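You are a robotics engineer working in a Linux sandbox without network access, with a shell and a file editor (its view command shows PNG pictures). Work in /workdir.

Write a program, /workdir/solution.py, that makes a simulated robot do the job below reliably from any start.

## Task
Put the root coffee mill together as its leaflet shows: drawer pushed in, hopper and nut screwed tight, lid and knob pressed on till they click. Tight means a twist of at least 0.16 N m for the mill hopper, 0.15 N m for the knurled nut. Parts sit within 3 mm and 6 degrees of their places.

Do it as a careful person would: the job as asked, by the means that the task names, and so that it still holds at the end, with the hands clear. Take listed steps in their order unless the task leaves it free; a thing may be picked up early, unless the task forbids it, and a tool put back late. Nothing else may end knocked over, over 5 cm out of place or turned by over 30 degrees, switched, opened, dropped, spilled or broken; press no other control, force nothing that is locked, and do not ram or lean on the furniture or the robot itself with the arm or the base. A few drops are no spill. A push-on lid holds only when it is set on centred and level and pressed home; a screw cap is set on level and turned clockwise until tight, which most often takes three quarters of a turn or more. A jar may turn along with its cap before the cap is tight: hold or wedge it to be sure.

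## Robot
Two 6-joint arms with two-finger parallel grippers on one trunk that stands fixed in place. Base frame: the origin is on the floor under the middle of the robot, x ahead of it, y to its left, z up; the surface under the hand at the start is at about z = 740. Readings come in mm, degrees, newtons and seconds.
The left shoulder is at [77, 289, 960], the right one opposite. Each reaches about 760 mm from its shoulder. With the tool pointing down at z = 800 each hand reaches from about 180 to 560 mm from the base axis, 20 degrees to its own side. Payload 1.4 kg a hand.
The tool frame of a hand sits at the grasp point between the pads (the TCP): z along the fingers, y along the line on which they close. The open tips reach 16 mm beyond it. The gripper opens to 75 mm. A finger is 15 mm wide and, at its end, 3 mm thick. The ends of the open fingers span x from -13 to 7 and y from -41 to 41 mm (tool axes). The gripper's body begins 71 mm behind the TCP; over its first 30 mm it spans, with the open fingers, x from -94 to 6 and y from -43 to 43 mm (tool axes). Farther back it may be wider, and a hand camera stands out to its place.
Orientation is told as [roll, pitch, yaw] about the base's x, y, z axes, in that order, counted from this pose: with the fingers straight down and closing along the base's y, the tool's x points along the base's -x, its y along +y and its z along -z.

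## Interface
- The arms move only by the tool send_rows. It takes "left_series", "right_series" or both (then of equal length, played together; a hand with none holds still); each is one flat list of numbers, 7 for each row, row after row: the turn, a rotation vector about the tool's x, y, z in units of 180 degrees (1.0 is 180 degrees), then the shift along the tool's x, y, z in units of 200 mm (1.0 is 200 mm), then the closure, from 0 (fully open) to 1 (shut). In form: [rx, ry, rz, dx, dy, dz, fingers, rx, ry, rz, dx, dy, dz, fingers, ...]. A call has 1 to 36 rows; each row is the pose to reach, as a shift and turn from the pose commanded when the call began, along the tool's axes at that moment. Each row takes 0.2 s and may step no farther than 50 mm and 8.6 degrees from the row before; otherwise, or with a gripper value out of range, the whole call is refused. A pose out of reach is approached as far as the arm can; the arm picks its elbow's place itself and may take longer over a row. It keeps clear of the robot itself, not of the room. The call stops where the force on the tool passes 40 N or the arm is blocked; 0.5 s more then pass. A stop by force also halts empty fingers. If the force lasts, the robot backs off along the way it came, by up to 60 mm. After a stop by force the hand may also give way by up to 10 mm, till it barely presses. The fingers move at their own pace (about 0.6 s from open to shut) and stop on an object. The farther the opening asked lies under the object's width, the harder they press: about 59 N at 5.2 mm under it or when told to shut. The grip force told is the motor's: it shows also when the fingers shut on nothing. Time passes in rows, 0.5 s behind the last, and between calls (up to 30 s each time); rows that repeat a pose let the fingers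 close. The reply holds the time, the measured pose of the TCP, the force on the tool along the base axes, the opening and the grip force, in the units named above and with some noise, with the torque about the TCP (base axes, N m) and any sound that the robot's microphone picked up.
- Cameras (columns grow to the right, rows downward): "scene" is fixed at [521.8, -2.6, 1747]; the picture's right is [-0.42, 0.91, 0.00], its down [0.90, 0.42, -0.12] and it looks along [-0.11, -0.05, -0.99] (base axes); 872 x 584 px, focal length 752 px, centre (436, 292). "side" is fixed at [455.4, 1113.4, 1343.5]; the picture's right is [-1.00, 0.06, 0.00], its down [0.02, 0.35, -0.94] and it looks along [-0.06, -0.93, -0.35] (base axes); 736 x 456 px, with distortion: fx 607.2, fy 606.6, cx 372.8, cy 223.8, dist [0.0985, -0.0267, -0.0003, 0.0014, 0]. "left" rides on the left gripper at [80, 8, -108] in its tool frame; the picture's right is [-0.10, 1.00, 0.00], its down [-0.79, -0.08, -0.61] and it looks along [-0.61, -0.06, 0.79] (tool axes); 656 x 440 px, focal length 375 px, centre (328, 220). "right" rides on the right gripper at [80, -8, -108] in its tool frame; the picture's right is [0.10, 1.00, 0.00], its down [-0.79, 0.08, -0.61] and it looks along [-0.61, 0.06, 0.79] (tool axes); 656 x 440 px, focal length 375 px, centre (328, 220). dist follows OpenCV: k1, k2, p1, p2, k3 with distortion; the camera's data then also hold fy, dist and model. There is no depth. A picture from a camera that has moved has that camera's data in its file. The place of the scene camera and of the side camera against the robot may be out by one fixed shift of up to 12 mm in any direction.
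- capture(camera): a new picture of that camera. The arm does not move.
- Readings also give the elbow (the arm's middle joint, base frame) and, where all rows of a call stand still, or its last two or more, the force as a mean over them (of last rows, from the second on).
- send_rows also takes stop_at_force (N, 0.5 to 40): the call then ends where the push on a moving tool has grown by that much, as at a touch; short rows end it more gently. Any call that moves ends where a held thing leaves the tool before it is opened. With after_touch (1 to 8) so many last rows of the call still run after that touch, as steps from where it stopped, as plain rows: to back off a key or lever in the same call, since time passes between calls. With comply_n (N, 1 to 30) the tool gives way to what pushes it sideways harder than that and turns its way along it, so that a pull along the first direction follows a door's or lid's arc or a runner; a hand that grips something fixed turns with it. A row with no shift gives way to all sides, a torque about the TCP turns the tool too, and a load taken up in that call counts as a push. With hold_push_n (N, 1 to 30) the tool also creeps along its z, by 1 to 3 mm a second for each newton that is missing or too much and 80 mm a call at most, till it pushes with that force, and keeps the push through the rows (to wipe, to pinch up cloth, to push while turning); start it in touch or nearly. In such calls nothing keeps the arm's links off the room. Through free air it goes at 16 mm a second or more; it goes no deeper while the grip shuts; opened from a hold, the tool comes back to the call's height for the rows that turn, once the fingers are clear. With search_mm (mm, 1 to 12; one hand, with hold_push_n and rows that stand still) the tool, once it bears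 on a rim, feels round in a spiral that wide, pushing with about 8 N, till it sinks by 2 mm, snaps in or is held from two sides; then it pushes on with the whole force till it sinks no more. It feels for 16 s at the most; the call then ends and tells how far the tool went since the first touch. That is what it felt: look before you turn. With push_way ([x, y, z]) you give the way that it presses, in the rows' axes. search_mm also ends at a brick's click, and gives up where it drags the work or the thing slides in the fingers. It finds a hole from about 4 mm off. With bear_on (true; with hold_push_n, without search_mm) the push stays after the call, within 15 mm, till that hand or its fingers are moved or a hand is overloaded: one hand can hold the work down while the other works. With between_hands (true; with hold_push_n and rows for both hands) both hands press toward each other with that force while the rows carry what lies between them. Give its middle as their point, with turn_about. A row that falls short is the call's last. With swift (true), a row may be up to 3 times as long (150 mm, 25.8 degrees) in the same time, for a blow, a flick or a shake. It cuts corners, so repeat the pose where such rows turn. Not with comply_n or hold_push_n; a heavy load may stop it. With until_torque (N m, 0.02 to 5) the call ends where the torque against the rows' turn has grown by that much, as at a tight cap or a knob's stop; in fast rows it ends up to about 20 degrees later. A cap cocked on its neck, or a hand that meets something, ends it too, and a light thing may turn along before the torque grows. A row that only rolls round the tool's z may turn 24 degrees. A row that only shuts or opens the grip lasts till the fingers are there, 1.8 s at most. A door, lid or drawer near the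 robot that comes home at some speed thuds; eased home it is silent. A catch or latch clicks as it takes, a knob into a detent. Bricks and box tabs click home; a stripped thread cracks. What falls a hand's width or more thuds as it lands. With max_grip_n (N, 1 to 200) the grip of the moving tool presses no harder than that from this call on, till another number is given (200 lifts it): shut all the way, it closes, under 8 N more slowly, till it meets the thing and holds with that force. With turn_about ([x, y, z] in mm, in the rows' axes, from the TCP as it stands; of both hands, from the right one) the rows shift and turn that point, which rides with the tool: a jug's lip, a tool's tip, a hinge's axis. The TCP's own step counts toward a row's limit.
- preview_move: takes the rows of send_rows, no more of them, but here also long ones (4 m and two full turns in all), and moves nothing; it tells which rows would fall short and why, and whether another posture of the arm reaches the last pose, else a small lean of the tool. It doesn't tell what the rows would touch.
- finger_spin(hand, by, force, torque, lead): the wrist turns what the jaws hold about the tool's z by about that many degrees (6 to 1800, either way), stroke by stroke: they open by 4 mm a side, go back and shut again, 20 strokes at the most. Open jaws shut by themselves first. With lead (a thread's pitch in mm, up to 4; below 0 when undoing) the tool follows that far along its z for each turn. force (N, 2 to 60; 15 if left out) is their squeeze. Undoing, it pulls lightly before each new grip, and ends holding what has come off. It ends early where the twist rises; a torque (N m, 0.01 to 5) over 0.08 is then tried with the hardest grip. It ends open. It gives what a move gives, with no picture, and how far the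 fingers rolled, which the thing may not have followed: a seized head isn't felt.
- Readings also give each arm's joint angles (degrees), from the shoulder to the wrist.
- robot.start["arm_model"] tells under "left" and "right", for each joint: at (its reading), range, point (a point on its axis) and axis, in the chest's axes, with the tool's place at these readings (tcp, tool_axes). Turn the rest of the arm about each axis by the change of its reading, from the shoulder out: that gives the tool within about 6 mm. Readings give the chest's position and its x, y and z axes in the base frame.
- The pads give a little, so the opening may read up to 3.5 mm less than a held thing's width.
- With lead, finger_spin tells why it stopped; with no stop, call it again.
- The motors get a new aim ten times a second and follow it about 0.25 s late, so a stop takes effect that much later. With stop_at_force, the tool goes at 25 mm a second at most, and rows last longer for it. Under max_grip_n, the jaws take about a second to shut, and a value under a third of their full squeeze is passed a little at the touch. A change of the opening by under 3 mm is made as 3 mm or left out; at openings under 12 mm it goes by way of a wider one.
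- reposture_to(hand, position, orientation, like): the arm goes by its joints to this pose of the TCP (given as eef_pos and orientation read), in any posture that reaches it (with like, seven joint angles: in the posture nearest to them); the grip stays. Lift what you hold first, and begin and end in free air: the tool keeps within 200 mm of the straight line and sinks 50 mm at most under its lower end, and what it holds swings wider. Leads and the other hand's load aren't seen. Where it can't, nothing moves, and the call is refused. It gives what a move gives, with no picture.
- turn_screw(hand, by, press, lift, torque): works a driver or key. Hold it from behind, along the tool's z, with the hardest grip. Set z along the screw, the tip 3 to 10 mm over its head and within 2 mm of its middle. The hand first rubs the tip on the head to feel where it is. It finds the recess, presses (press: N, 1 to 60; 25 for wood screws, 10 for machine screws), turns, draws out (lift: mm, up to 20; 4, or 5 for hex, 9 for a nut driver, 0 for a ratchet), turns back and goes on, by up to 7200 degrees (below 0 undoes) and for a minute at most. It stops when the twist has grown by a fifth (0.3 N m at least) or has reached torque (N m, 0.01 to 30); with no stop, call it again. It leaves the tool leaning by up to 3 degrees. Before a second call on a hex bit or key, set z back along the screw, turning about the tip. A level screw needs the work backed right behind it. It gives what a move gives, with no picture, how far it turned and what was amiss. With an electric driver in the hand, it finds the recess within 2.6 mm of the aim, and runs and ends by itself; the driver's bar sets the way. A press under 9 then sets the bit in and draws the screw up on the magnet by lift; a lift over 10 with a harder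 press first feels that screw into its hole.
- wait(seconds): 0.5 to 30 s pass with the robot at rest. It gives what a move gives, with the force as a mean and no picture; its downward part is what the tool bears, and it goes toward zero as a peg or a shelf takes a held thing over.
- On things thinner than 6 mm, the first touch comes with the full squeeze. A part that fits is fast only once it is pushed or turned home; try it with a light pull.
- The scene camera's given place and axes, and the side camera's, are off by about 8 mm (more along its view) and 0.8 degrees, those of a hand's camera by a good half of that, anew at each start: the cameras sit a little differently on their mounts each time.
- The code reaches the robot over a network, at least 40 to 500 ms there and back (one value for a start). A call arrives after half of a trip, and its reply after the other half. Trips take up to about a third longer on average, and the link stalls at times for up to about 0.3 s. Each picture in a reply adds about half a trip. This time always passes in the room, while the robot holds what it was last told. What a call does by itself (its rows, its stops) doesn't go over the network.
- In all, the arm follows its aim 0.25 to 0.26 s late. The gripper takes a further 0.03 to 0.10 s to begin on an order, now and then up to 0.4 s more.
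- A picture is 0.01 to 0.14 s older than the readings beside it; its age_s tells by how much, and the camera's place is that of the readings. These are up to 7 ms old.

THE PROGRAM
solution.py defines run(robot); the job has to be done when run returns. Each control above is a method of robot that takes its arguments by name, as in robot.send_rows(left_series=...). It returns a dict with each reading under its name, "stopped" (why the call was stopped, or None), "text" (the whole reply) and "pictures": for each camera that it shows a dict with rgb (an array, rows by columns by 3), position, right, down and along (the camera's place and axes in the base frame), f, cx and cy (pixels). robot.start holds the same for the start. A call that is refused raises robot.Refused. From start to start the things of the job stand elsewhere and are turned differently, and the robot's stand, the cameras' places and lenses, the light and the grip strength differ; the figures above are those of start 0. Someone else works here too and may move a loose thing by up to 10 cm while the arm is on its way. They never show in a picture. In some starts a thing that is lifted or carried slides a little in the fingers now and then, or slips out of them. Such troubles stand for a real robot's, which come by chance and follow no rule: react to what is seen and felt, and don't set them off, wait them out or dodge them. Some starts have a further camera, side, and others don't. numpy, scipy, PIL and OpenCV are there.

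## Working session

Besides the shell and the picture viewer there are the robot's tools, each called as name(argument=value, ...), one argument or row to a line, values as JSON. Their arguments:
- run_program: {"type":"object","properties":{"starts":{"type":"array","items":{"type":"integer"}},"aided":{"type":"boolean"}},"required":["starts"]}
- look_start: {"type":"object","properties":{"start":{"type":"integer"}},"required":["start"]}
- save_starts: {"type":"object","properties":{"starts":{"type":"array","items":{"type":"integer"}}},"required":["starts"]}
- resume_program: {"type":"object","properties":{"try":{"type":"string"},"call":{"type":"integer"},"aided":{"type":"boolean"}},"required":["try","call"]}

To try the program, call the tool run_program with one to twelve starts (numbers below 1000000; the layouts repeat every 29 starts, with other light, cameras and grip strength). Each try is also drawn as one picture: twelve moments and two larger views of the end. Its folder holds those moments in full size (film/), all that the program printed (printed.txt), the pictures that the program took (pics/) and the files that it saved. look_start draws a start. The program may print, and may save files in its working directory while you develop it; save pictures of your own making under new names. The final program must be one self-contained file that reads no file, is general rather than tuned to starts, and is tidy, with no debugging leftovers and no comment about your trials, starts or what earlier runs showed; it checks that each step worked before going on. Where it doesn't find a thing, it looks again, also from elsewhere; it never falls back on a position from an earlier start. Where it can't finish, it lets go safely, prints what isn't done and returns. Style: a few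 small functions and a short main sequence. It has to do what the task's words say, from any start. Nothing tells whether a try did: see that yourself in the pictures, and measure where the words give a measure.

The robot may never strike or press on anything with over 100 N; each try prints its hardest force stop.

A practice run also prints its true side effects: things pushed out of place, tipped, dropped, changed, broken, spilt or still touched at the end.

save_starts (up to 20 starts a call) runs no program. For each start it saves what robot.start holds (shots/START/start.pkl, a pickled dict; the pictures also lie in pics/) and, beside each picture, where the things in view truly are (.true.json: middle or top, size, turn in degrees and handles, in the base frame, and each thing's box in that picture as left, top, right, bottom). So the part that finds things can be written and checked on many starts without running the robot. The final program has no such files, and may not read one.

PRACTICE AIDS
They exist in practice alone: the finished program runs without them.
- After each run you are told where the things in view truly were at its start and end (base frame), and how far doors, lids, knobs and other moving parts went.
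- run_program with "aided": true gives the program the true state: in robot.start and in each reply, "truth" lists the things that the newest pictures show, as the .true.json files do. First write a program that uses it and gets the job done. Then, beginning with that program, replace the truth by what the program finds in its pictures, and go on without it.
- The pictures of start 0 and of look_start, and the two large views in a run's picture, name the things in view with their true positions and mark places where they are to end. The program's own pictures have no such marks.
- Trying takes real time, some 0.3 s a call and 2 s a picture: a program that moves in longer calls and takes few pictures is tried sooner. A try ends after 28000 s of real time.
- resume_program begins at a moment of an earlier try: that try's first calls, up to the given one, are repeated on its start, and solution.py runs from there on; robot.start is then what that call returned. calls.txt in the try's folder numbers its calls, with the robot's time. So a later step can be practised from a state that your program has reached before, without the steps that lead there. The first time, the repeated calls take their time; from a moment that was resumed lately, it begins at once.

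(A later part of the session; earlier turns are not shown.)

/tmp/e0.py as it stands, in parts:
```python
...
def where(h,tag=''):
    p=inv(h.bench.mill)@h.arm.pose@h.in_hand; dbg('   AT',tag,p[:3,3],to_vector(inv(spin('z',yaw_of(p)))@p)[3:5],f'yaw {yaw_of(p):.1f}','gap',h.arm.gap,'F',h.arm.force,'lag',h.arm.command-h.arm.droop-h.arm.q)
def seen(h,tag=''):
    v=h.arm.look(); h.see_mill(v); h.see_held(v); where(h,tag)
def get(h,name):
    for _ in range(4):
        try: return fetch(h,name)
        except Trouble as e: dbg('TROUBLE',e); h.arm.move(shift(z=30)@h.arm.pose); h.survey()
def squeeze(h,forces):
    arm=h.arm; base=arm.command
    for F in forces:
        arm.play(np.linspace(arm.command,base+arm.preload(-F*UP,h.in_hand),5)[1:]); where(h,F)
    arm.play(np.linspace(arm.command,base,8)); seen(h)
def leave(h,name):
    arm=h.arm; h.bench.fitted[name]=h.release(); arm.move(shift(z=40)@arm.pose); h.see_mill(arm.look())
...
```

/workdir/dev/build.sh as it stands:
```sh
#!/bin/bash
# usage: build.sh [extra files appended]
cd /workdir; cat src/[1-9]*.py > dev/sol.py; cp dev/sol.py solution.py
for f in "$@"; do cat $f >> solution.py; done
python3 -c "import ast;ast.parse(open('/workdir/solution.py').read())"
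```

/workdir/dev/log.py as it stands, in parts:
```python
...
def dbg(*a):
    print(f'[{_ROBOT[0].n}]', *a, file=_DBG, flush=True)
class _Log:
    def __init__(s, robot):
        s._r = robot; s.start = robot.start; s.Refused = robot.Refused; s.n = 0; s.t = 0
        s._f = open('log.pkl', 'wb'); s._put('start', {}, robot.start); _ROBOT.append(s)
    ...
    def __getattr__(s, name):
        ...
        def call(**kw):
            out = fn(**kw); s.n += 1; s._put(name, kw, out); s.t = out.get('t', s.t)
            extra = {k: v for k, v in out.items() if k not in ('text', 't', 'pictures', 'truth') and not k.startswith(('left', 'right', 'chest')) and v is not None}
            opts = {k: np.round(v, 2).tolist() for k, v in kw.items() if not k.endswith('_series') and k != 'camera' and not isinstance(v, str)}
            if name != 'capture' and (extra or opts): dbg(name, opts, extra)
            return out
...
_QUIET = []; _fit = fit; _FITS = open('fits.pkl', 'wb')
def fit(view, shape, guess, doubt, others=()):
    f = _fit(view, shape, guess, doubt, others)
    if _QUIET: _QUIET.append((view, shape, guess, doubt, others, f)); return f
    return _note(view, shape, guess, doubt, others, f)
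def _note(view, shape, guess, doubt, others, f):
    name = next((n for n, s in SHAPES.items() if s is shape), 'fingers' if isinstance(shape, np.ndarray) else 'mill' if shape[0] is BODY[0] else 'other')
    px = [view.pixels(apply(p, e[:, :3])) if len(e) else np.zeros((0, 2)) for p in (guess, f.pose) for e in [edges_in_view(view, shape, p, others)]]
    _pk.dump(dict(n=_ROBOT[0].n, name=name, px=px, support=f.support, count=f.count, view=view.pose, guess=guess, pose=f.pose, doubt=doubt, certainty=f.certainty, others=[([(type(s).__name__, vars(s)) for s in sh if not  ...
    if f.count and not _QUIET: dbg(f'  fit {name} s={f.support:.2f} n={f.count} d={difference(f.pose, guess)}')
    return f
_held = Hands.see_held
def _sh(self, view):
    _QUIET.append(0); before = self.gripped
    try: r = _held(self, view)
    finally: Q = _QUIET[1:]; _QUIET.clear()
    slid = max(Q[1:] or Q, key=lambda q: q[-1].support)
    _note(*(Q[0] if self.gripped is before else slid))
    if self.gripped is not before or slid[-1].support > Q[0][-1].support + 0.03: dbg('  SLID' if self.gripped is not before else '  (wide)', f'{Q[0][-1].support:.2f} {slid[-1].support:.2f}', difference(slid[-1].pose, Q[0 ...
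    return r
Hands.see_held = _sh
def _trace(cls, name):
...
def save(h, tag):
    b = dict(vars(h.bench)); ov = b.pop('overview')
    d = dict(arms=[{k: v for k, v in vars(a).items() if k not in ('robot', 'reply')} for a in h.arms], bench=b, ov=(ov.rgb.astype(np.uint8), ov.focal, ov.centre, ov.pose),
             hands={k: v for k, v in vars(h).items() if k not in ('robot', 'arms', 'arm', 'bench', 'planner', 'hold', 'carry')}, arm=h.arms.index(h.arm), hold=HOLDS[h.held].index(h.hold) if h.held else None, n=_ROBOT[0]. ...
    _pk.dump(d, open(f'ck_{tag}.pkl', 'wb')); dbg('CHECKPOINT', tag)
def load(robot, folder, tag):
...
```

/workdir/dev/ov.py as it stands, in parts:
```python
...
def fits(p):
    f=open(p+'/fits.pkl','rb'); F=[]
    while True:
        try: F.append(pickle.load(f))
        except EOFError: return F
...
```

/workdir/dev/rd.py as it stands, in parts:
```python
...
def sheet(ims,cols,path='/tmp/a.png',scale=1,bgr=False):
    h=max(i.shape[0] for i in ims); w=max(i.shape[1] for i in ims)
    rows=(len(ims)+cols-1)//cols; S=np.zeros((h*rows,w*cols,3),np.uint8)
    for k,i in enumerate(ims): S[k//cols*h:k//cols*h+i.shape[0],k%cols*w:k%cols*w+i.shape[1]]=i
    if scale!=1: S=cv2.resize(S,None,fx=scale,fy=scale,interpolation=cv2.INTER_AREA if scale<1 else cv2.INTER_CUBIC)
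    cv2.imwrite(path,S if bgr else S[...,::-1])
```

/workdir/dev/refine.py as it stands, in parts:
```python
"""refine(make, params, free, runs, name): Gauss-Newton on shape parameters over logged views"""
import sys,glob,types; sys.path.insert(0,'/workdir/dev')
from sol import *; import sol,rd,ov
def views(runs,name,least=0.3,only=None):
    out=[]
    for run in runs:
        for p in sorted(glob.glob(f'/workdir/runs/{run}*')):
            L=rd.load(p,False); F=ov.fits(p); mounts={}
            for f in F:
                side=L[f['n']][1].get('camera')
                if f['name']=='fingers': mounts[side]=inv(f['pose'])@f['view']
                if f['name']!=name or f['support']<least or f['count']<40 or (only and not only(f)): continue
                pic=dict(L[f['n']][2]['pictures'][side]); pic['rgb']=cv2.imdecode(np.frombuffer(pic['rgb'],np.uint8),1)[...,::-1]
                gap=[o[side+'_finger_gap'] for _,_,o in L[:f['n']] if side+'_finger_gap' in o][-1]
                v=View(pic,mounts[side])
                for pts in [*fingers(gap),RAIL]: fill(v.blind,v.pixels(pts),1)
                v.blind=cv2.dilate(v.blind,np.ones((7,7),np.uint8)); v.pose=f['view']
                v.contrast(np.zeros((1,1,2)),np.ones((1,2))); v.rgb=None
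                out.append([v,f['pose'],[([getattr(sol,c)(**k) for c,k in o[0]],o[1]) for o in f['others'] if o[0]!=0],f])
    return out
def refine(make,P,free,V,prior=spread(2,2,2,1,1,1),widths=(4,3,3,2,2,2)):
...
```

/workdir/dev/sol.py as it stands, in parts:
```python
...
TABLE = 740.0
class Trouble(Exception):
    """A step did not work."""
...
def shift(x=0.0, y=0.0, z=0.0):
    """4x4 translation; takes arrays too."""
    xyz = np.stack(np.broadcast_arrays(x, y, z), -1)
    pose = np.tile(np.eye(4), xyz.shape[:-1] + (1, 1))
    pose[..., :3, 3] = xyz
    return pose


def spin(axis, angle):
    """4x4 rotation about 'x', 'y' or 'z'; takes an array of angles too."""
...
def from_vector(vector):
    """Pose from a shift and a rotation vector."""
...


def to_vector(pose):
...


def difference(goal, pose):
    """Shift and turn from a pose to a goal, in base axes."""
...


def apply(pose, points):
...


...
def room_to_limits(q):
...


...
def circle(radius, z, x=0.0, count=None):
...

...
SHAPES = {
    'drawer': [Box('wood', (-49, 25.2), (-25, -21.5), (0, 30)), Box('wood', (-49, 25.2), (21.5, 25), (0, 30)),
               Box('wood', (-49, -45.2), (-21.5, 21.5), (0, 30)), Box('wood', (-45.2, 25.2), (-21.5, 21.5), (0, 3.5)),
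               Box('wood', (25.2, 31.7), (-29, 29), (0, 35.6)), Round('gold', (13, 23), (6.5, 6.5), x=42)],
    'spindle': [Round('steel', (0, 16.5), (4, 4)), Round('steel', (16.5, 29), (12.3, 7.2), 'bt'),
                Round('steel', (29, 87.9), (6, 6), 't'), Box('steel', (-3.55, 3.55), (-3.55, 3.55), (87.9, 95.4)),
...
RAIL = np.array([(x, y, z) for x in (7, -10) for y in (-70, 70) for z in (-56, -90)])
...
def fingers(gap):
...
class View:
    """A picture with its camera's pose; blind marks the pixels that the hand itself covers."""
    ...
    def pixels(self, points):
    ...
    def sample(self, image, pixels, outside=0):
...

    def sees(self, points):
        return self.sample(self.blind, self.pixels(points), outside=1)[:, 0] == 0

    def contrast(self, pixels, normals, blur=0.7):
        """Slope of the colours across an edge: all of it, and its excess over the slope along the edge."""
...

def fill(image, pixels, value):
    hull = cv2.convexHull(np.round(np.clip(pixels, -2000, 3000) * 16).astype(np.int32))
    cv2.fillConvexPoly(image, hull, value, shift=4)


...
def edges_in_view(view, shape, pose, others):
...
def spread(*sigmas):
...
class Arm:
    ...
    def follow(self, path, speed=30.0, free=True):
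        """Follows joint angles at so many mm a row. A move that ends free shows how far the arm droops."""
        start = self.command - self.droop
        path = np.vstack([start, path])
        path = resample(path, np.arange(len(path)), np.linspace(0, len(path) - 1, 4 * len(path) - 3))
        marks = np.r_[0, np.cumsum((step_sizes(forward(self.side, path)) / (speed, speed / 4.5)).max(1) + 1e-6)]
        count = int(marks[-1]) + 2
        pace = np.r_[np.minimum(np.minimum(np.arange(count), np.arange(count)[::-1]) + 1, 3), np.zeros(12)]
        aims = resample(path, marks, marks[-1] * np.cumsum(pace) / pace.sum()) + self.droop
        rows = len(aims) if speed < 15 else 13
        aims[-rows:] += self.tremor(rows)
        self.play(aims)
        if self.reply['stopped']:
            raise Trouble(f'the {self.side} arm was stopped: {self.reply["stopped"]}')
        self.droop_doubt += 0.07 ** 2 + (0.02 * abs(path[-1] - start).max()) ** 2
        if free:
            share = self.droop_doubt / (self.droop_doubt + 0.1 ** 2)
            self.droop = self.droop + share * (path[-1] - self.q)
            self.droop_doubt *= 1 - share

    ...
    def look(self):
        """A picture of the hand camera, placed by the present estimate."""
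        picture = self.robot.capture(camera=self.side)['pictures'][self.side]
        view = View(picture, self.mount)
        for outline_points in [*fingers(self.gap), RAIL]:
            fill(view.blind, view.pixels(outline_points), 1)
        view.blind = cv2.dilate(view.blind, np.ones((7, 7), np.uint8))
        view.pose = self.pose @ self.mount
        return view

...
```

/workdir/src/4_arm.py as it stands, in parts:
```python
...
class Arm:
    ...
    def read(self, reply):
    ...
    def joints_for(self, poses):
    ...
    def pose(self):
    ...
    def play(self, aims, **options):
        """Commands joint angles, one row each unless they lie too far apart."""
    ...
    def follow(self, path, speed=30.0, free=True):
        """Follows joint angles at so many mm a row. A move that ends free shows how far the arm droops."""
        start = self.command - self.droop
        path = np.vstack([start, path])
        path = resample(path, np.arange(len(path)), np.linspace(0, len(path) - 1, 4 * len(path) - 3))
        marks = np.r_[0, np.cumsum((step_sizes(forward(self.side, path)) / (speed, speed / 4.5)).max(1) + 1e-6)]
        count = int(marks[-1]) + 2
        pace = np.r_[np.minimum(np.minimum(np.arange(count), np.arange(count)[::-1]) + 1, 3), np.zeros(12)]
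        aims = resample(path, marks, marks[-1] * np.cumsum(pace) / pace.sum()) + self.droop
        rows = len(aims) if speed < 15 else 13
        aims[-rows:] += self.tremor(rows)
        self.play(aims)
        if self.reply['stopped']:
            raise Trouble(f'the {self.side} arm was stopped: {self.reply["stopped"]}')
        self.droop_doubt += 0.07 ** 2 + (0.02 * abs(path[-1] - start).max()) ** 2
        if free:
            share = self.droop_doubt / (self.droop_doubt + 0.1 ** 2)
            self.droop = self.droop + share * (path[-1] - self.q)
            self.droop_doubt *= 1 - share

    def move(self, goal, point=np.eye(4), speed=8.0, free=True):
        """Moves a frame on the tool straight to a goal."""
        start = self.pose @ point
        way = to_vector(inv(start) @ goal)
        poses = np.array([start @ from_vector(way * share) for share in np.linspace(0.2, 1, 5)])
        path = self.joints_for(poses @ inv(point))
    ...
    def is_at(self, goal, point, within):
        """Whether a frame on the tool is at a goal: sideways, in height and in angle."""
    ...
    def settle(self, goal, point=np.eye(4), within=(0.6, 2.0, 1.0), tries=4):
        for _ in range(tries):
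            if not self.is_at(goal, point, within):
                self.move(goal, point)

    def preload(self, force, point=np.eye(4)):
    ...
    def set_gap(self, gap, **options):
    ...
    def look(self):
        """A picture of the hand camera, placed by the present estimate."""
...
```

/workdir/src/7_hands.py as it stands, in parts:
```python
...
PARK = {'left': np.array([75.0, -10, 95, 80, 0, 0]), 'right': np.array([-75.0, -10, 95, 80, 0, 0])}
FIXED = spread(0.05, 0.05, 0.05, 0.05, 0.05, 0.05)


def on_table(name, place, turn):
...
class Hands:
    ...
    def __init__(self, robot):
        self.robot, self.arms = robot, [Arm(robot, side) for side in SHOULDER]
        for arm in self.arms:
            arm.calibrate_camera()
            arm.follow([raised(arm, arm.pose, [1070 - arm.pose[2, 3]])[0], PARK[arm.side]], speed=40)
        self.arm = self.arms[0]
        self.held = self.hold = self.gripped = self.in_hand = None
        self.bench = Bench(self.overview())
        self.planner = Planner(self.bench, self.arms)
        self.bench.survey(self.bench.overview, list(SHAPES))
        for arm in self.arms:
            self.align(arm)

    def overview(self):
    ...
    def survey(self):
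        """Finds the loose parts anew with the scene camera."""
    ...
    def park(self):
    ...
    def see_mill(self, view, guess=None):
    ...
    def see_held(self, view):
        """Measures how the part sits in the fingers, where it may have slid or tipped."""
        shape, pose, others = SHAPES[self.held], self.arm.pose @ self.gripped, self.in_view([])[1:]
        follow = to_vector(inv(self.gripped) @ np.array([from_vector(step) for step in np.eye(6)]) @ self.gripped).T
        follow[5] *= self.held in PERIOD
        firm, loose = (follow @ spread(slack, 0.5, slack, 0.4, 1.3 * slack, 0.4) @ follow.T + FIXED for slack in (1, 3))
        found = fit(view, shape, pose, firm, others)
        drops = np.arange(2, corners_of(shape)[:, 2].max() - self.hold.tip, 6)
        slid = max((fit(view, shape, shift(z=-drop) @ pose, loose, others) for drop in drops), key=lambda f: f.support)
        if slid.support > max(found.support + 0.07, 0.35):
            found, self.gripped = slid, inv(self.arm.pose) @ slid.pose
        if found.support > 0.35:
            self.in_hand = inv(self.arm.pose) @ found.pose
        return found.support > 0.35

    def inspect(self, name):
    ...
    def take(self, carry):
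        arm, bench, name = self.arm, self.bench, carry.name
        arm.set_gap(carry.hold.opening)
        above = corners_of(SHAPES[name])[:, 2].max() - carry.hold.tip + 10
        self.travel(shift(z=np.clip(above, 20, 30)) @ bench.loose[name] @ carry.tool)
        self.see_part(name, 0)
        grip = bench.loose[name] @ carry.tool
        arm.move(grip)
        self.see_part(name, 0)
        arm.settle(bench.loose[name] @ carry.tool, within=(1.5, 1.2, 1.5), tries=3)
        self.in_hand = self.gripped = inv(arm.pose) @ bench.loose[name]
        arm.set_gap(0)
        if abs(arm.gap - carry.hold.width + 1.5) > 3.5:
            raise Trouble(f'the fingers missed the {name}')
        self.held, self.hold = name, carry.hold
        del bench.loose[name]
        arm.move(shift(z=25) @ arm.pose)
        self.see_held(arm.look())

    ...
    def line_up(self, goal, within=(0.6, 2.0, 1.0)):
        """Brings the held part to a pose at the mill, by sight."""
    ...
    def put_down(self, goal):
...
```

View /tmp/a.png

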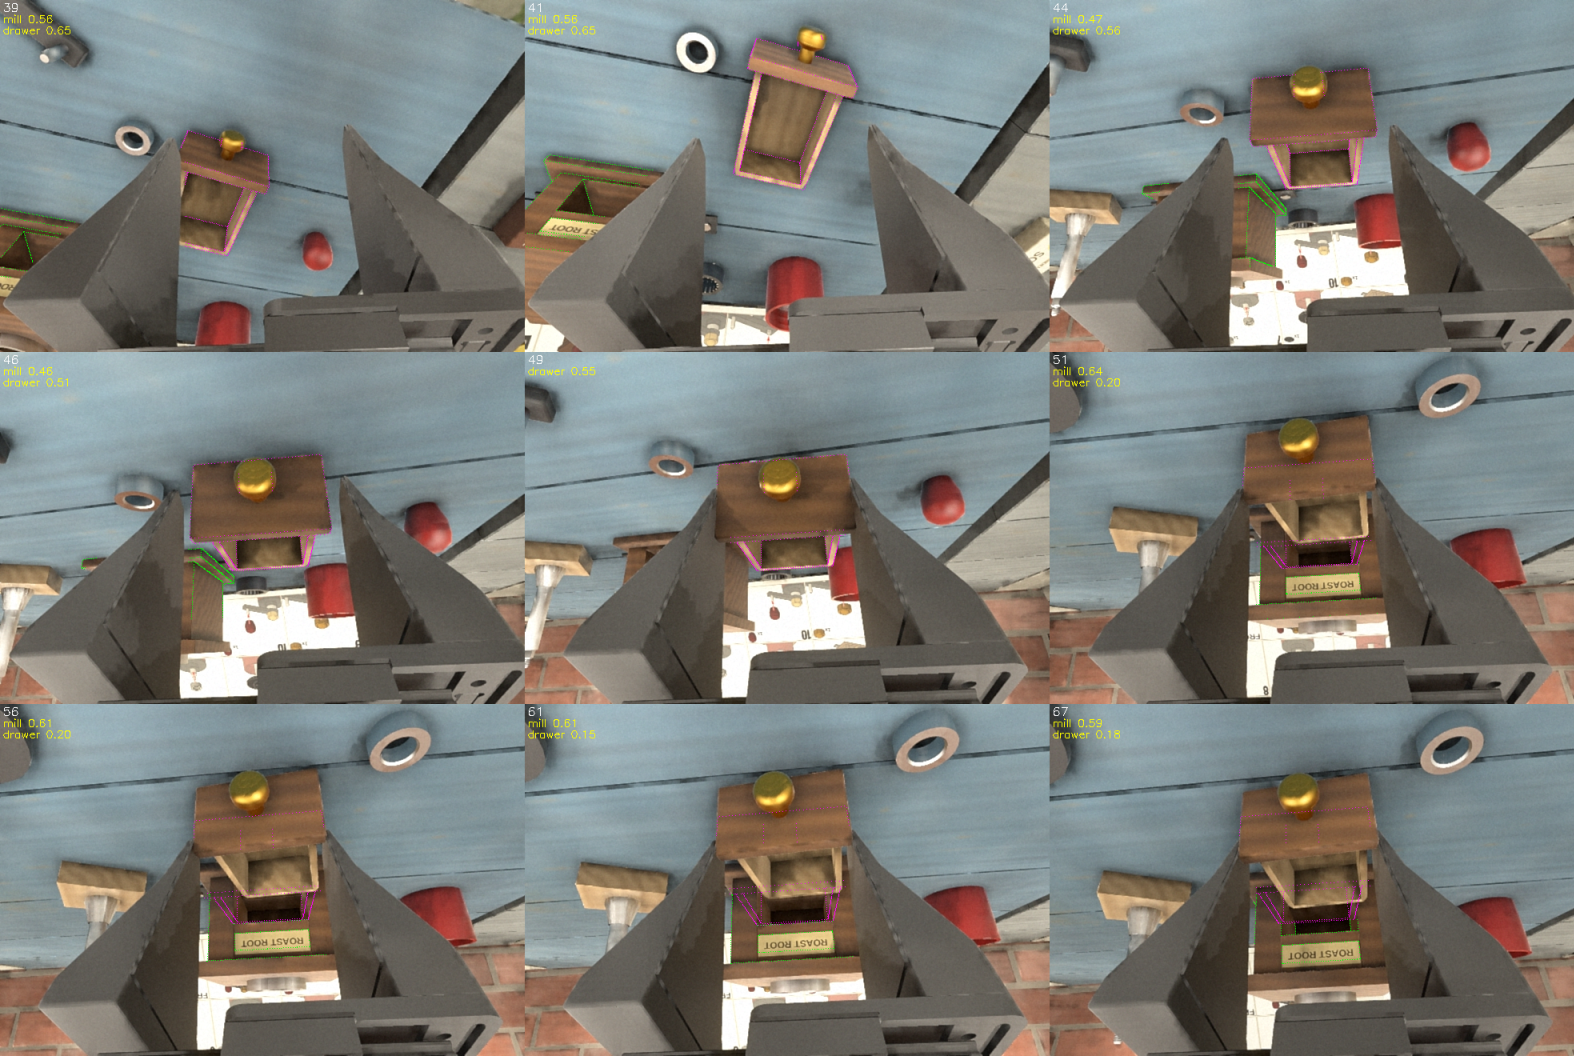

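```bash
cd /workdir && python3 - <<'E'
p='src/4_arm.py'; s=open(p).read()
s=s.replace("""        for _ in range(tries):
            if not self.is_at(goal, point, within):
                self.move(goal, point)
""","""        droop = self.droop
        for count in range(tries):
            if not self.is_at(goal, point, within):
                self.move(goal, point)
            if count and not self.is_at(goal, point, (4, 4.5, 4)):
                self.droop = droop
                raise Trouble(f'the {self.side} hand is held up')
""")
open(p,'w').write(s)
p='src/7_hands.py'; s=open(p).read()
s=s.replace("""        firm, loose = (follow @ spread(slack, 0.5, slack, 0.4, 1.3 * slack, 0.4) @ follow.T + FIXED for slack in (1, 3))
""","""        firm, loose = (follow @ slack @ follow.T + FIXED for slack in (FIRM_GRIP, SLID_GRIP))
""")
s=s.replace("""        if found.support > 0.35:
            self.in_hand = inv(self.arm.pose) @ found.pose
        return found.support > 0.35
""","""        if found.support < 0.33:
            raise Trouble(f'the {self.held} has shifted in the fingers')
        self.in_hand = inv(self.arm.pose) @ found.pose
""")
s=s.replace("FIXED = spread(0.05, 0.05, 0.05, 0.05, 0.05, 0.05)\n","FIXED = spread(0.05, 0.05, 0.05, 0.05, 0.05, 0.05)\nFIRM_GRIP, SLID_GRIP = spread(1, 0.5, 1, 0.4, 1.3, 0.4), spread(3, 0.7, 3, 1, 5, 1.5)\n")
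s=s.replace("""        del bench.loose[name]
""","""        self.origin = bench.loose.pop(name)
""").replace("self.gripped = self.in_hand = None","self.gripped = self.in_hand = self.origin = None")
s+='''
    def recover(self):
        """Puts back what is still held, withdraws and looks anew."""
        arm = self.arm
        if self.held and arm.gap > 2:
            arm.move(shift(z=30) @ arm.pose)
            self.put_down(self.origin)
        else:
            self.held = None
            arm.set_gap(min(arm.gap + 14, 75))
            arm.move(shift(z=30) @ arm.pose)
        self.survey()
'''
open(p,'w').write(s)
p='dev/log.py'; s=open(p).read()
s=s.replace("out = fn(**kw); s.n += 1;","t0 = _time.time(); out = fn(**kw); s.wall[name] = s.wall.get(name, 0) + _time.time() - t0; s.n += 1;").replace("s.n = 0; s.t = 0","s.n = 0; s.t = 0; s.wall = {}; s.t0 = _time.time()")
s=s.replace("dbg('CHECKPOINT', tag)","dbg('CHECKPOINT', tag, {k: round(v) for k, v in _ROBOT[0].wall.items()}, 'cpu', round(_time.process_time()), 'all', round(_time.time() - _ROBOT[0].t0))")
open(p,'w').write(s)
p='/tmp/e0.py'; s=open(p).read()
a=s.index("def get("); b=s.index("def squeeze")
s=s[:a]+"""get=fetch
def attempt(h,fn):
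    for _ in range(4):
        try: r=fn(h); save(h,fn.__name__); return r
        except Trouble as e: dbg('TROUBLE',e); print(fn.__name__,e); h.recover()
    raise Trouble('gave up')
"""+s[b:]
open(p,'w').write(s)
E
cat > /tmp/e1.py <<'E'

def spindle(h):
    goal=get(h,'spindle'); arm=h.arm
    h.line_up(shift(z=18)@goal); where(h)
    arm.move(shift(z=7)@goal,h.in_hand,speed=2,free=False); seen(h)
    arm.move(shift(z=-8)@goal,h.in_hand,speed=3,free=False); seen(h)
    leave(h,'spindle'); h.bench.fitted['spindle']=goal
def burr(h):
    goal=get(h,'burr'); arm=h.arm
    h.line_up(shift(z=90)@goal,(1.5,3,1.5)); arm.move(shift(z=12)@goal,h.in_hand); h.line_up(shift(z=9)@goal); where(h)
    arm.move(shift(z=-4)@goal,h.in_hand,speed=2,free=False); seen(h); leave(h,'burr'); h.bench.fitted['burr']=h.bench.mill@shift(z=74)
    arm.move(shift(z=50)@arm.pose); h.see_mill(arm.look())
def about(h,ang):
    return h.bench.mill@spin('z',ang)@inv(h.bench.mill)
def tq(h,tag):
    a=h.arm; dbg('   TQ',tag,'T',np.array(a.reply[a.side+'_ft_torque'])*100,'F',a.force,'lag',a.command-a.droop-a.q,'z %.1f'%((a.pose@h.in_hand)[2,3]-TABLE),'gap',a.gap,a.reply[a.side+'_grip_force'])
def hopper_on(h):
    goal=h.goal=get(h,'hopper'); arm=h.arm
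    h.line_up(shift(z=93)@goal,(1.5,3,1.5)); arm.move(shift(z=16)@goal,h.in_hand); h.line_up(shift(z=13)@goal); where(h)
    arm.move(shift(z=-4)@goal,h.in_hand,speed=2,free=False); seen(h)
E
cat > /tmp/e2.py <<'E'
def run(robot):
    h=load(robot,'018_start0','init'); b=h.bench; h.origin=None
    for f in (drawer,spindle,burr,hopper_on): attempt(h,f)
    arm=h.arm; goal=h.goal
    squeeze(h,(3,6))
    T0=shift(z=-4)@goal@inv(h.in_hand)
    dbg('range',room_to_limits(arm.joints_for(about(h,np.arange(-90,91,15.))@T0)))
    for k in range(4):
        A=np.linspace(-10*k,-10*k-10,6)[1:]
        arm.play(arm.joints_for(about(h,A)@T0)+arm.droop); tq(h,A[-1])
    seen(h); leave(h,'hopper'); h.park(); h.overview()
E
dev/build.sh /tmp/e0.py /tmp/e1.py /tmp/e2.py dev/log.py
```

```text
(no output)
```

resume_program(
  try="018_start0",
  call=17,
)

```text
start 0: the program crashed; ended at 505 s after 147 calls; force stops 0; side effects: none; picture: runs/019_start0/film.png
truly, at the start (base frame, mm): mill drawer middle [452.0, 117.0, 758.0], turned -143.0 degrees; burr spindle middle [376.0, -180.0, 794.0], turned -166.0 degrees; ring burr middle [597.0, -118.0, 748.0], turned 80.0 degrees; spacer ring middle [425.0, 39.0, 744.0], turned -42.0 degrees; mill crank middle [332.0, 39.0, 753.0], turned 14.0 degrees; mill hopper middle [651.0, -40.0, 765.0], turned -172.0 degrees; hopper lid middle [403.0, -62.0, 749.0], turned -170.0 degrees; knurled nut middle [280.0, -126.0, 748.0], turned 88.0 degrees; crank knob middle [581.0, 102.0, 754.0], turned -159.0 degrees; spindle block middle [376.0, -180.0, 748.0], turned -166.0 degrees; roof peg middle [181.0, -380.0, 760.0], turned -135.0 degrees; peg block middle [164.0, -397.0, 751.0], turned -135.0 degrees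; coffee mill leaflet middle [665.0, -279.0, 873.0], turned -131.0 degrees; vent cowl middle [206.0, -475.0, 755.0], turned -135.0 degrees; root coffee carton middle [627.0, 278.0, 750.0], turned -38.0 degrees
truly, at the end (base frame, mm): mill drawer middle [479.0, -98.0, 770.0], turned -135.0 degrees; burr spindle middle [316.0, -198.0, 753.0], turned 66.0 degrees; ring burr middle [597.0, -118.0, 748.0], turned 80.0 degrees; spacer ring middle [425.0, 39.0, 744.0], turned -42.0 degrees; mill crank middle [332.0, 39.0, 753.0], turned 14.0 degrees; mill hopper middle [651.0, -40.0, 765.0], turned -172.0 degrees; hopper lid middle [286.0, -55.0, 749.0], turned 160.0 degrees; knurled nut middle [280.0, -126.0, 748.0], turned 88.0 degrees; crank knob middle [581.0, 102.0, 754.0], turned -159.0 degrees; root drying tray middle [83.0, -507.0, 751.0], turned -135.0 degrees; vent cowl middle [206.0, -475.0, 755.0], turned -135.0 degrees; roof peg middle [181.0, -380.0, 760.0], turned -135.0 degrees; peg block middle [164.0, -397.0, 751.0], turned -135.0 degrees; drying safe leaflet middle [156.0, -863.0, 873.0], turned -135.0 degrees
drawer the left hand is held up
spindle the spindle has shifted in the fingers
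spindle the fingers missed the spindle
spindle the fingers missed the spindle
spindle the fingers missed the spindle
Traceback (most recent call last):
  File "solution.py", line 1347, in run
    return _run(_Log(robot))
  File "solution.py", line 1279, in run
    for f in (drawer,spindle,burr,hopper_on): attempt(h,f)
                                              ~~~~~~~^^^^^
  File "solution.py", line 1233, in attempt
    raise Trouble('gave up')
<run_path>.Trouble: gave up
```

```bash
cd /workdir; cat runs/019_start0/dbg.txt | grep -v "fit mill" | sed -n 18,112p
```

```text
[16] CARRY drawer left [30.  0.] 180 3.3 0 [452.9 -72.5 753. ]
[18]   follow r 122 miss [-1.6 -0.1  2.1] 
[20]   follow l 98 miss [-1.5  1.3 -6.8] 
[21]   fit drawer s=0.63 n=385 d=[ 0.  -0.8  0.1 -0.3 -0.1 -2. ]
[21] CARRY drawer left [30.  0.] 180 3.2 0 [452.9 -72.5 753. ]
[22]   follow l 33 miss [0.3 0.6 0.7] 
[23]   fit drawer s=0.67 n=564 d=[-0.8  0.6  1.7  0.1 -0.3 -0.7]
[23] t=134 take
[25]   follow l 71 miss [-2.9  0.5 -1.9] 
[26]   fit drawer s=0.55 n=485 d=[-0.5 -0.4  0.3 -0.1  0.1  0.1]
[27]   follow l 4 miss [ 0.2 -1.1 -0.7] 
[28]   fit drawer s=0.55 n=416 d=[ 0.1 -0.1  0.2  0.1  0.1  0. ]
[30]   follow l 4 miss [-3.3  0.7 -2. ] 
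[31]   fit drawer s=0.57 n=361 d=[-0.2  0.   0.1  0.1  0.4  0.3]
[32]   follow l 19 miss [ 1.8 -1.   6.4] 
[32] t=158 line_up
[33]   fit drawer s=0.53 n=446 d=[ 1.8  2.9 -9.9  0.6  0.   6. ]
[33]   SLID 0.19 0.53 [  1.8   2.9 -17.9   0.6   0.    6. ]
[34]   follow l 5 miss [-4.2  1.  -8.5] 
[35]   follow l 0 miss [-3.8  0.8 -4.3] 
[35] TROUBLE the left hand is held up
[36]   follow l 5 miss [-0.9  1.1 -6.8] 
[36] t=171 put_down
[37]   follow l 20 miss [-1.4  0.7 -2.2] 
[38]   follow l 3 miss [ 1.2 -1.   1.7] contact
[38] t=179 release
[40]   follow l 4 miss [ 2.3 -0.1  1.8] 
[40] t=184 survey
[42]   follow l 98 miss [-0.4 -1.3  4.4] 
[43] CARRY drawer left [30.  0.] 180 3.2 0 [452.9 -72.5 753. ]
[45]   follow l 102 miss [-0.6  0.4 -3.3] 
[46]   fit drawer s=0.59 n=560 d=[-1.2  0.9  2.3  0.1 -0.1 -0.1]
[46] t=209 take
[48]   follow l 49 miss [-1.7  1.  -5.1] 
[49]   fit drawer s=0.56 n=483 d=[ 0.6 -2.  -0.1 -0.2 -0.  -0.2]
[50]   follow l 5 miss [ 0.1 -0.8  0.3] 
[51]   fit drawer s=0.51 n=416 d=[ 0.1 -0.1  0.3  0.   0.1  0.1]
[53]   follow l 4 miss [-2.1  0.3 -2.5] 
[54]   fit drawer s=0.58 n=362 d=[-0.3  0.3  0.2  0.2  0.2 -0. ]
[55]   follow l 19 miss [-2.1  0.2 -1.6] 
[55] t=232 line_up
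[56]   fit drawer s=0.56 n=362 d=[-0.1  0.1  0.2 -0.   0.1  0. ]
[57]   follow l 2 miss [1.6 0.  2.9] 
[58]   follow l 0 miss [-0.5  0.2 -0.9] 
[59]   fit drawer s=0.57 n=363 d=[-0.2  0.2  0.2  0.   0.2  0.1]
[60]   follow l 0 miss [-0.4  0.7 -0.3] 
[61]   follow l 0 miss [0.1 0.9 0.4] 
[62]   follow l 0 miss [-0.3 -0.3  0.2] 
[63]   fit drawer s=0.57 n=364 d=[-0.2  0.2  0.2 -0.   0.1  0.2]
[63]    AT  [99.3  0.  12.9] [ 0.1 -0. ] yaw 0.0 gap 57.0 F [ 1.3 -1.2 -0.5] lag [ 0.   0.   0.  -0.1  0.  -0. ]
[64]   follow l 5 miss [ 0.5 -0.6 -0.1] contact
[65]   fit drawer s=0.54 n=333 d=[ 0.3 -0.2  0.3 -0.4 -0.6  0.1]
[65]    AT  [81.9  0.2 12.7] [-0.2  0.9] yaw -0.1 gap 57.0 F [ 1.4 -0.8 -2. ] lag [ 0.1 -0.1  0.   0.2  0.   0. ]
[66]   follow l 13 miss [2.4 0.9 1.6] contact
[67]   fit drawer s=0.48 n=195 d=[-0.6  0.5 -0.1  0.5  0.7  0.1]
[67]    AT  [47.6  0.  13. ] [ 0.2 -1.2] yaw -0.0 gap 57.0 F [ 2.  -1.  -0.8] lag [-0.1  0.1  0.1  0.4  0.  -0.1]
[67] t=265 release
[69]   follow l 5 miss [ 2.8 -0.2  2.5] 
[69] [[ 1.3  0.9 10. ]
 [ 2.4  1.4  inf]]
[71]   follow l 52 miss [-0.4 -0.4 -0.3] 
[73]   follow l 13 miss [-5.5 -0.5 -5.7] contact
[73] tip [54.   0.9 24. ] [-0.2  1.1 -0.6] [ 0.  -0.2 -0.5 -0.4  0.1  0.1]
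[75] 3 tip [53.3  0.7 24.6] [-2.7  2.8 -1.3] [-0.  -0.6 -1.3 -3.6 -0.   0.2]
[76] 6 tip [52.6  0.7 25.4] [-5.1  5.3 -0.9] [-0.1 -1.  -2.1 -6.6 -0.   0.3]
[77] 10 tip [51.5  1.1 26.5] [-7.1  7.5 -0.9] [ -0.2  -1.5  -3.1 -10.7  -0.1   0.3]
[79]   follow l 10 miss [-0.3  0.1  0. ] 
[80]   fit drawer s=0.64 n=67 d=[-3.   3.3  1.3 -0.1 -0.   0.1]
[80] [23.2 -0.  11.5]
[80] CHECKPOINT drawer {'send_rows': 189, 'capture': 15} cpu 31 all 233
[80] CARRY spindle right [15.  0.] 345 1.6 0 [ 486.9 -106.5  804.5]
[82]   follow l 116 miss [-0.9 -1.4  3. ] 
[84]   follow r 95 miss [-0.5  0.7 -2.4] 
[85]   fit other s=0.61 n=455 d=[12.   3.9 -0.3 -0.2 -0.2  2.1]
[85] t=314 take
[87]   follow r 22 miss [-1.9 -0.8 -1.3] 
[88]   fit other s=0.57 n=464 d=[ 2.5 -1.2  0.7  0.  -0.  -0.1]
[89]   follow r 6 miss [ 1.5 -0.4  0.9] 
[90]   fit other s=0.56 n=462 d=[0.1 0.  0.5 0.  0.  0. ]
[91]   follow r 0 miss [ 0.4 -0.3  0.2] 
[93]   follow r 5 miss [-2.2 -0.2 -2.5] 
[94]   fit spindle s=0.34 n=157 d=[-0.  -0.2 -0.4 -0.  -0.1  0. ]
[95]   follow r 56 miss [ 0.   0.3 -2.6] 
[95] t=344 line_up
[96] TROUBLE the spindle has shifted in the fingers
[97]   follow r 7 miss [-0.8  0.4  1.3] 
[97] t=350 put_down
[98]   follow r 64 miss [0.1 0.7 1.4] 
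[99]   follow r 5 miss [ 4.2  0.1 19.5] contact
[99] t=358 release
[101]   follow r 5 miss [ 3.3 -0.9  2.4] 
[101] t=365 survey
[103]   follow r 96 miss [-0.8  0.2  0.2] 
[104] CARRY spindle right [15.  0.] 345 1.6 0 [ 486.9 -106.5  804.5]
[106]   follow r 96 miss [ 0.2 -0.4 -2.5] 
```

```bash
cd /workdir && python3 dev/ov.py 019 111 113 -k2 -z3 -w800 -c328,180
```

```text
Traceback (most recent call last):
  File "/workdir/dev/ov.py", line 18, in <module>
    im=cv2.imdecode(np.frombuffer(list(L[n][2]['pictures'].values())[0]['rgb'],np.uint8),1); h,w=im.shape[:2]
                                  ~~~~~~~~~~~~~~~~~~~~~~~~~~~~~~~~~~^^^
IndexError: list index out of range
```

```bash
cd /workdir && python3 - <<'E'
import sys; sys.path.insert(0,'dev'); import ov
for f in ov.fits('runs/019_start0'):
    if f['name']=='spindle': print(f['n'],f['support'],f['count'])
E
python3 dev/ov.py 019 94 96 -k2 -z3 -w800 -c328,180
```

```text
94 0.3441980042849725 157
```

View /tmp/a.png

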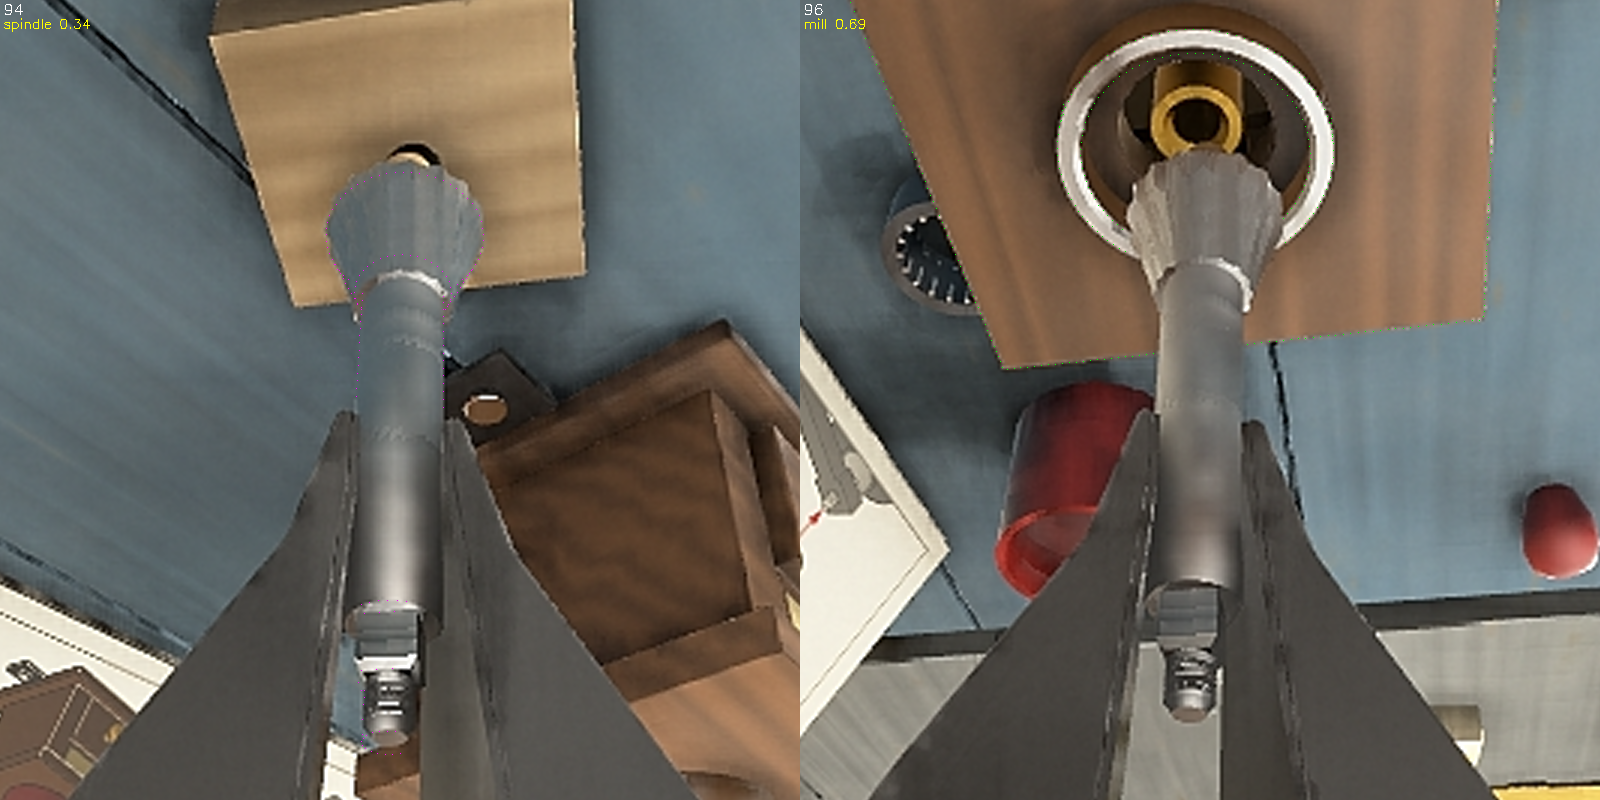

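```bash
cd /workdir && python3 - <<'E'
p='src/3_vision.py'; s=open(p).read()
s=s.replace('''    def sees(self, points):
        return self.sample(self.blind, self.pixels(points), outside=1)[:, 0] == 0
''','''    def sees(self, points):
        return self.sample(self.blind, self.pixels(points), outside=1)[:, 0] == 0
''')
s=s.replace('''def fill(image, pixels, value):''','''class HandView(View):
    """A picture of a hand camera. What lies between the pads is hidden only by the fronts of the fingers."""

    def __init__(self, picture, mount, gap):
        super().__init__(picture, mount)
        self.mount, self.gap, self.fronts = mount, gap, self.blind.copy()
        for points in [*fingers(gap), RAIL]:
            fill(self.blind, self.pixels(points), 1)
            fill(self.fronts, self.pixels(points[points[:, 0] > 0]), 1)
        self.blind, self.fronts = (cv2.dilate(mask, np.ones((size, size), np.uint8))
                                   for mask, size in ((self.blind, 7), (self.fronts, 5)))

    def sees(self, points):
        between = abs(apply(self.mount @ inv(self.pose), points)[:, 1]) < self.gap / 2
        return super().sees(points) | between & (self.sample(self.fronts, self.pixels(points), outside=1)[:, 0] == 0)


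def fill(image, pixels, value):''')
open(p,'w').write(s)
p='src/4_arm.py'; s=open(p).read()
a=s.index("        picture = self.robot.capture(camera=self.side)['pictures'][self.side]"); b=s.index("        view.pose = self.pose @ self.mount\n        return view")
s=s[:a]+"        view = HandView(self.robot.capture(camera=self.side)['pictures'][self.side], self.mount, self.gap)\n"+s[b:]
s=s.replace("""            share = self.droop_doubt / (self.droop_doubt + 0.1 ** 2)
""","""            self.droop_doubt += max(np.mean((path[-1] - self.q) ** 2) - 0.15 ** 2, 0)
            share = self.droop_doubt / (self.droop_doubt + 0.1 ** 2)
""")
open(p,'w').write(s)
p='dev/refine.py'; s=open(p).read()
a=s.index("                v=View(pic"); b=s.index("                v.contrast(")
s=s[:a]+"                v=HandView(pic,mounts[side],gap); v.pose=f['view']\n"+s[b:]
s=s.replace("v.contrast(np.zeros((1,1,2)),np.ones((1,2))); v.rgb=None","v.contrast(np.zeros((1,1,2)),np.ones((1,2))); v.rgb=v.rgb if keep else None; f['run']=p").replace("least=0.3,only=None","least=0.3,only=None,keep=False")
s=s.replace("L=rd.load(p,False); F=ov.fits(p); mounts={}","""L=rd.load(p,False); F=ov.fits(p); mounts={}
            for ck in glob.glob(p+'/ck_*.pkl')[:1]: mounts={a['side']:a['mount'] for a in pickle.load(open(ck,'rb'))['arms']}""").replace("import sys,glob,types","import sys,glob,types,pickle")
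open(p,'w').write(s)
p='dev/log.py'; s=open(p).read()
a=s.index("def _sh("); b=s.index("Hands.see_held = _sh")
s=s[:a]+'''def _sh(self, view):
    _QUIET.append(0); before = self.gripped
    try: return _held(self, view)
    finally:
        Q = _QUIET[1:]; _QUIET.clear()
        slid = max(Q[1:] or Q, key=lambda q: q[-1].support)
        _note(*(Q[0] if self.gripped is before else slid))
        if self.gripped is not before or slid[-1].support > Q[0][-1].support + 0.03: dbg('  SLID' if self.gripped is not before else '  (wide)', f'{Q[0][-1].support:.2f} {slid[-1].support:.2f}', difference(slid[-1].pose, Q[0][2]))
'''+s[b:]
open(p,'w').write(s)
E
dev/build.sh; cat > /tmp/t2.py <<'E'
import sys; sys.path.insert(0,'/workdir/dev')
from sol import *; import refine,ov,glob,rd
np.set_printoptions(precision=1)
V=refine.views(['010','016','017','019'],'spindle',0.0,keep=True); ims=[]
for v,pose,others,f in V:
    tool=v.pose@inv(v.mount); g=inv(tool)@f['guess']; shape=SHAPES['spindle']
    follow=to_vector(inv(g)@np.array([from_vector(s) for s in np.eye(6)])@g).T
    firm,loose=(follow@s@follow.T+FIXED for s in (FIRM_GRIP,SLID_GRIP))
    a=fit(v,shape,f['guess'],firm,others); S=[fit(v,shape,shift(z=-d)@f['guess'],loose,others) for d in np.arange(2,47,6)]; b=max(S,key=lambda x:x.support)
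    print(f['run'][-10:-7],f['n'],'%.2f'%f['support'],'%.2f'%a.support,a.count,difference(a.pose,f['guess']),np.round([100*x.support for x in S]).astype(int),difference(b.pose,f['guess']))
    im=cv2.resize(v.rgb[:330,250:410].astype(np.uint8),None,fx=2,fy=2,interpolation=cv2.INTER_CUBIC)
    for u in (v.pixels(apply(b.pose,edges_in_view(v,shape,b.pose,others)[:,:3]))-(250,0))*2+.5: cv2.circle(im,tuple(np.round(u).astype(int)),1,(255,0,255),-1)
    ims.append(im)
rd.sheet(ims[::2][:10],5)
E
OMP_NUM_THREADS=1 python3 /tmp/t2.py
```

```text
016 83 0.36 0.32 194 [-1.4 -0.6  1.3  0.2  1.4 -0. ] [33 24 25 18 22 22 22 19] [-1.8 -0.6  1.3  0.2  1.7 -0.2]
016 85 0.44 0.32 192 [ 2.8  0.8  1.4  0.6 -0.9 -0. ] [30 23 24 24 20 19 21 21] [ 3.3  1.3  0.6  0.5 -0.5 -0.1]
016 89 0.49 0.38 194 [-1.  -0.6  0.3 -0.3  0.5  0. ] [35 29 23 29 29 32 29 26] [-0.6 -0.4 -0.4  0.6 -0.9 -0. ]
016 92 0.43 0.35 194 [ 0.2 -0.   0.3  0.  -0.2 -0. ] [36 31 26 32 27 24 27 27] [-1.5 -0.9 -0.6  0.2 -0.2 -0. ]
016 98 0.40 0.37 192 [-0.2 -0.1  0.1 -0.   0.1 -0. ] [37 31 26 27 29 23 23 23] [ 0.5  0.4 -0.7  1.  -1.4 -0.2]
016 100 0.44 0.39 192 [-1.  -0.7  0.1 -0.4  0.6  0. ] [39 30 26 26 26 26 25 20] [ 0.2  0.2 -1.1  0.7 -0.9 -0.3]
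016 105 0.44 0.38 192 [-1.  -0.7  0.1 -0.4  0.7 -0. ] [40 30 26 26 27 25 24 21] [ 0.1  0.  -1.1  0.6 -0.8 -0.2]
017 81 0.25 0.26 203 [ 0.2 -1.6 -0.2 -0.8 -0.2 -0.1] [26 26 41 42 42 36 33 24] [ -0.2  -2.  -23.6  -0.8   0.9  -0.2]
017 83 0.19 0.17 203 [-0.7 -0.3 -0.4 -0.2  0.6 -0. ] [19 32 31 34 30 34 34 28] [  2.8  -1.1 -33.2   0.1  -0.7   0. ]
017 88 0.19 0.20 203 [-0.8 -0.2 -0.7 -0.   0.6  0. ] [19 26 30 28 29 30 37 35] [ -9.   -6.6 -37.1  -2.6   4.1  -0.1]
017 93 0.14 0.16 203 [-0.1 -0.  -0.5  0.1  0.1  0. ] [17 25 30 25 26 26 35 32] [ -9.2  -6.1 -38.6  -2.9   5.3  -0.1]
017 99 0.17 0.17 203 [-0.4  0.1 -0.4  0.1  0.4  0. ] [19 22 28 25 25 31 32 25] [ -6.4  -4.3 -36.2  -1.2   2.5  -0.1]
019 94 0.34 0.35 197 [-0.  -0.2 -0.4 -0.  -0.1 -0. ] [33 26 26 19 22 23 24 21] [-1.1 -0.3 -0.3  0.  -0.8 -0.2]
```

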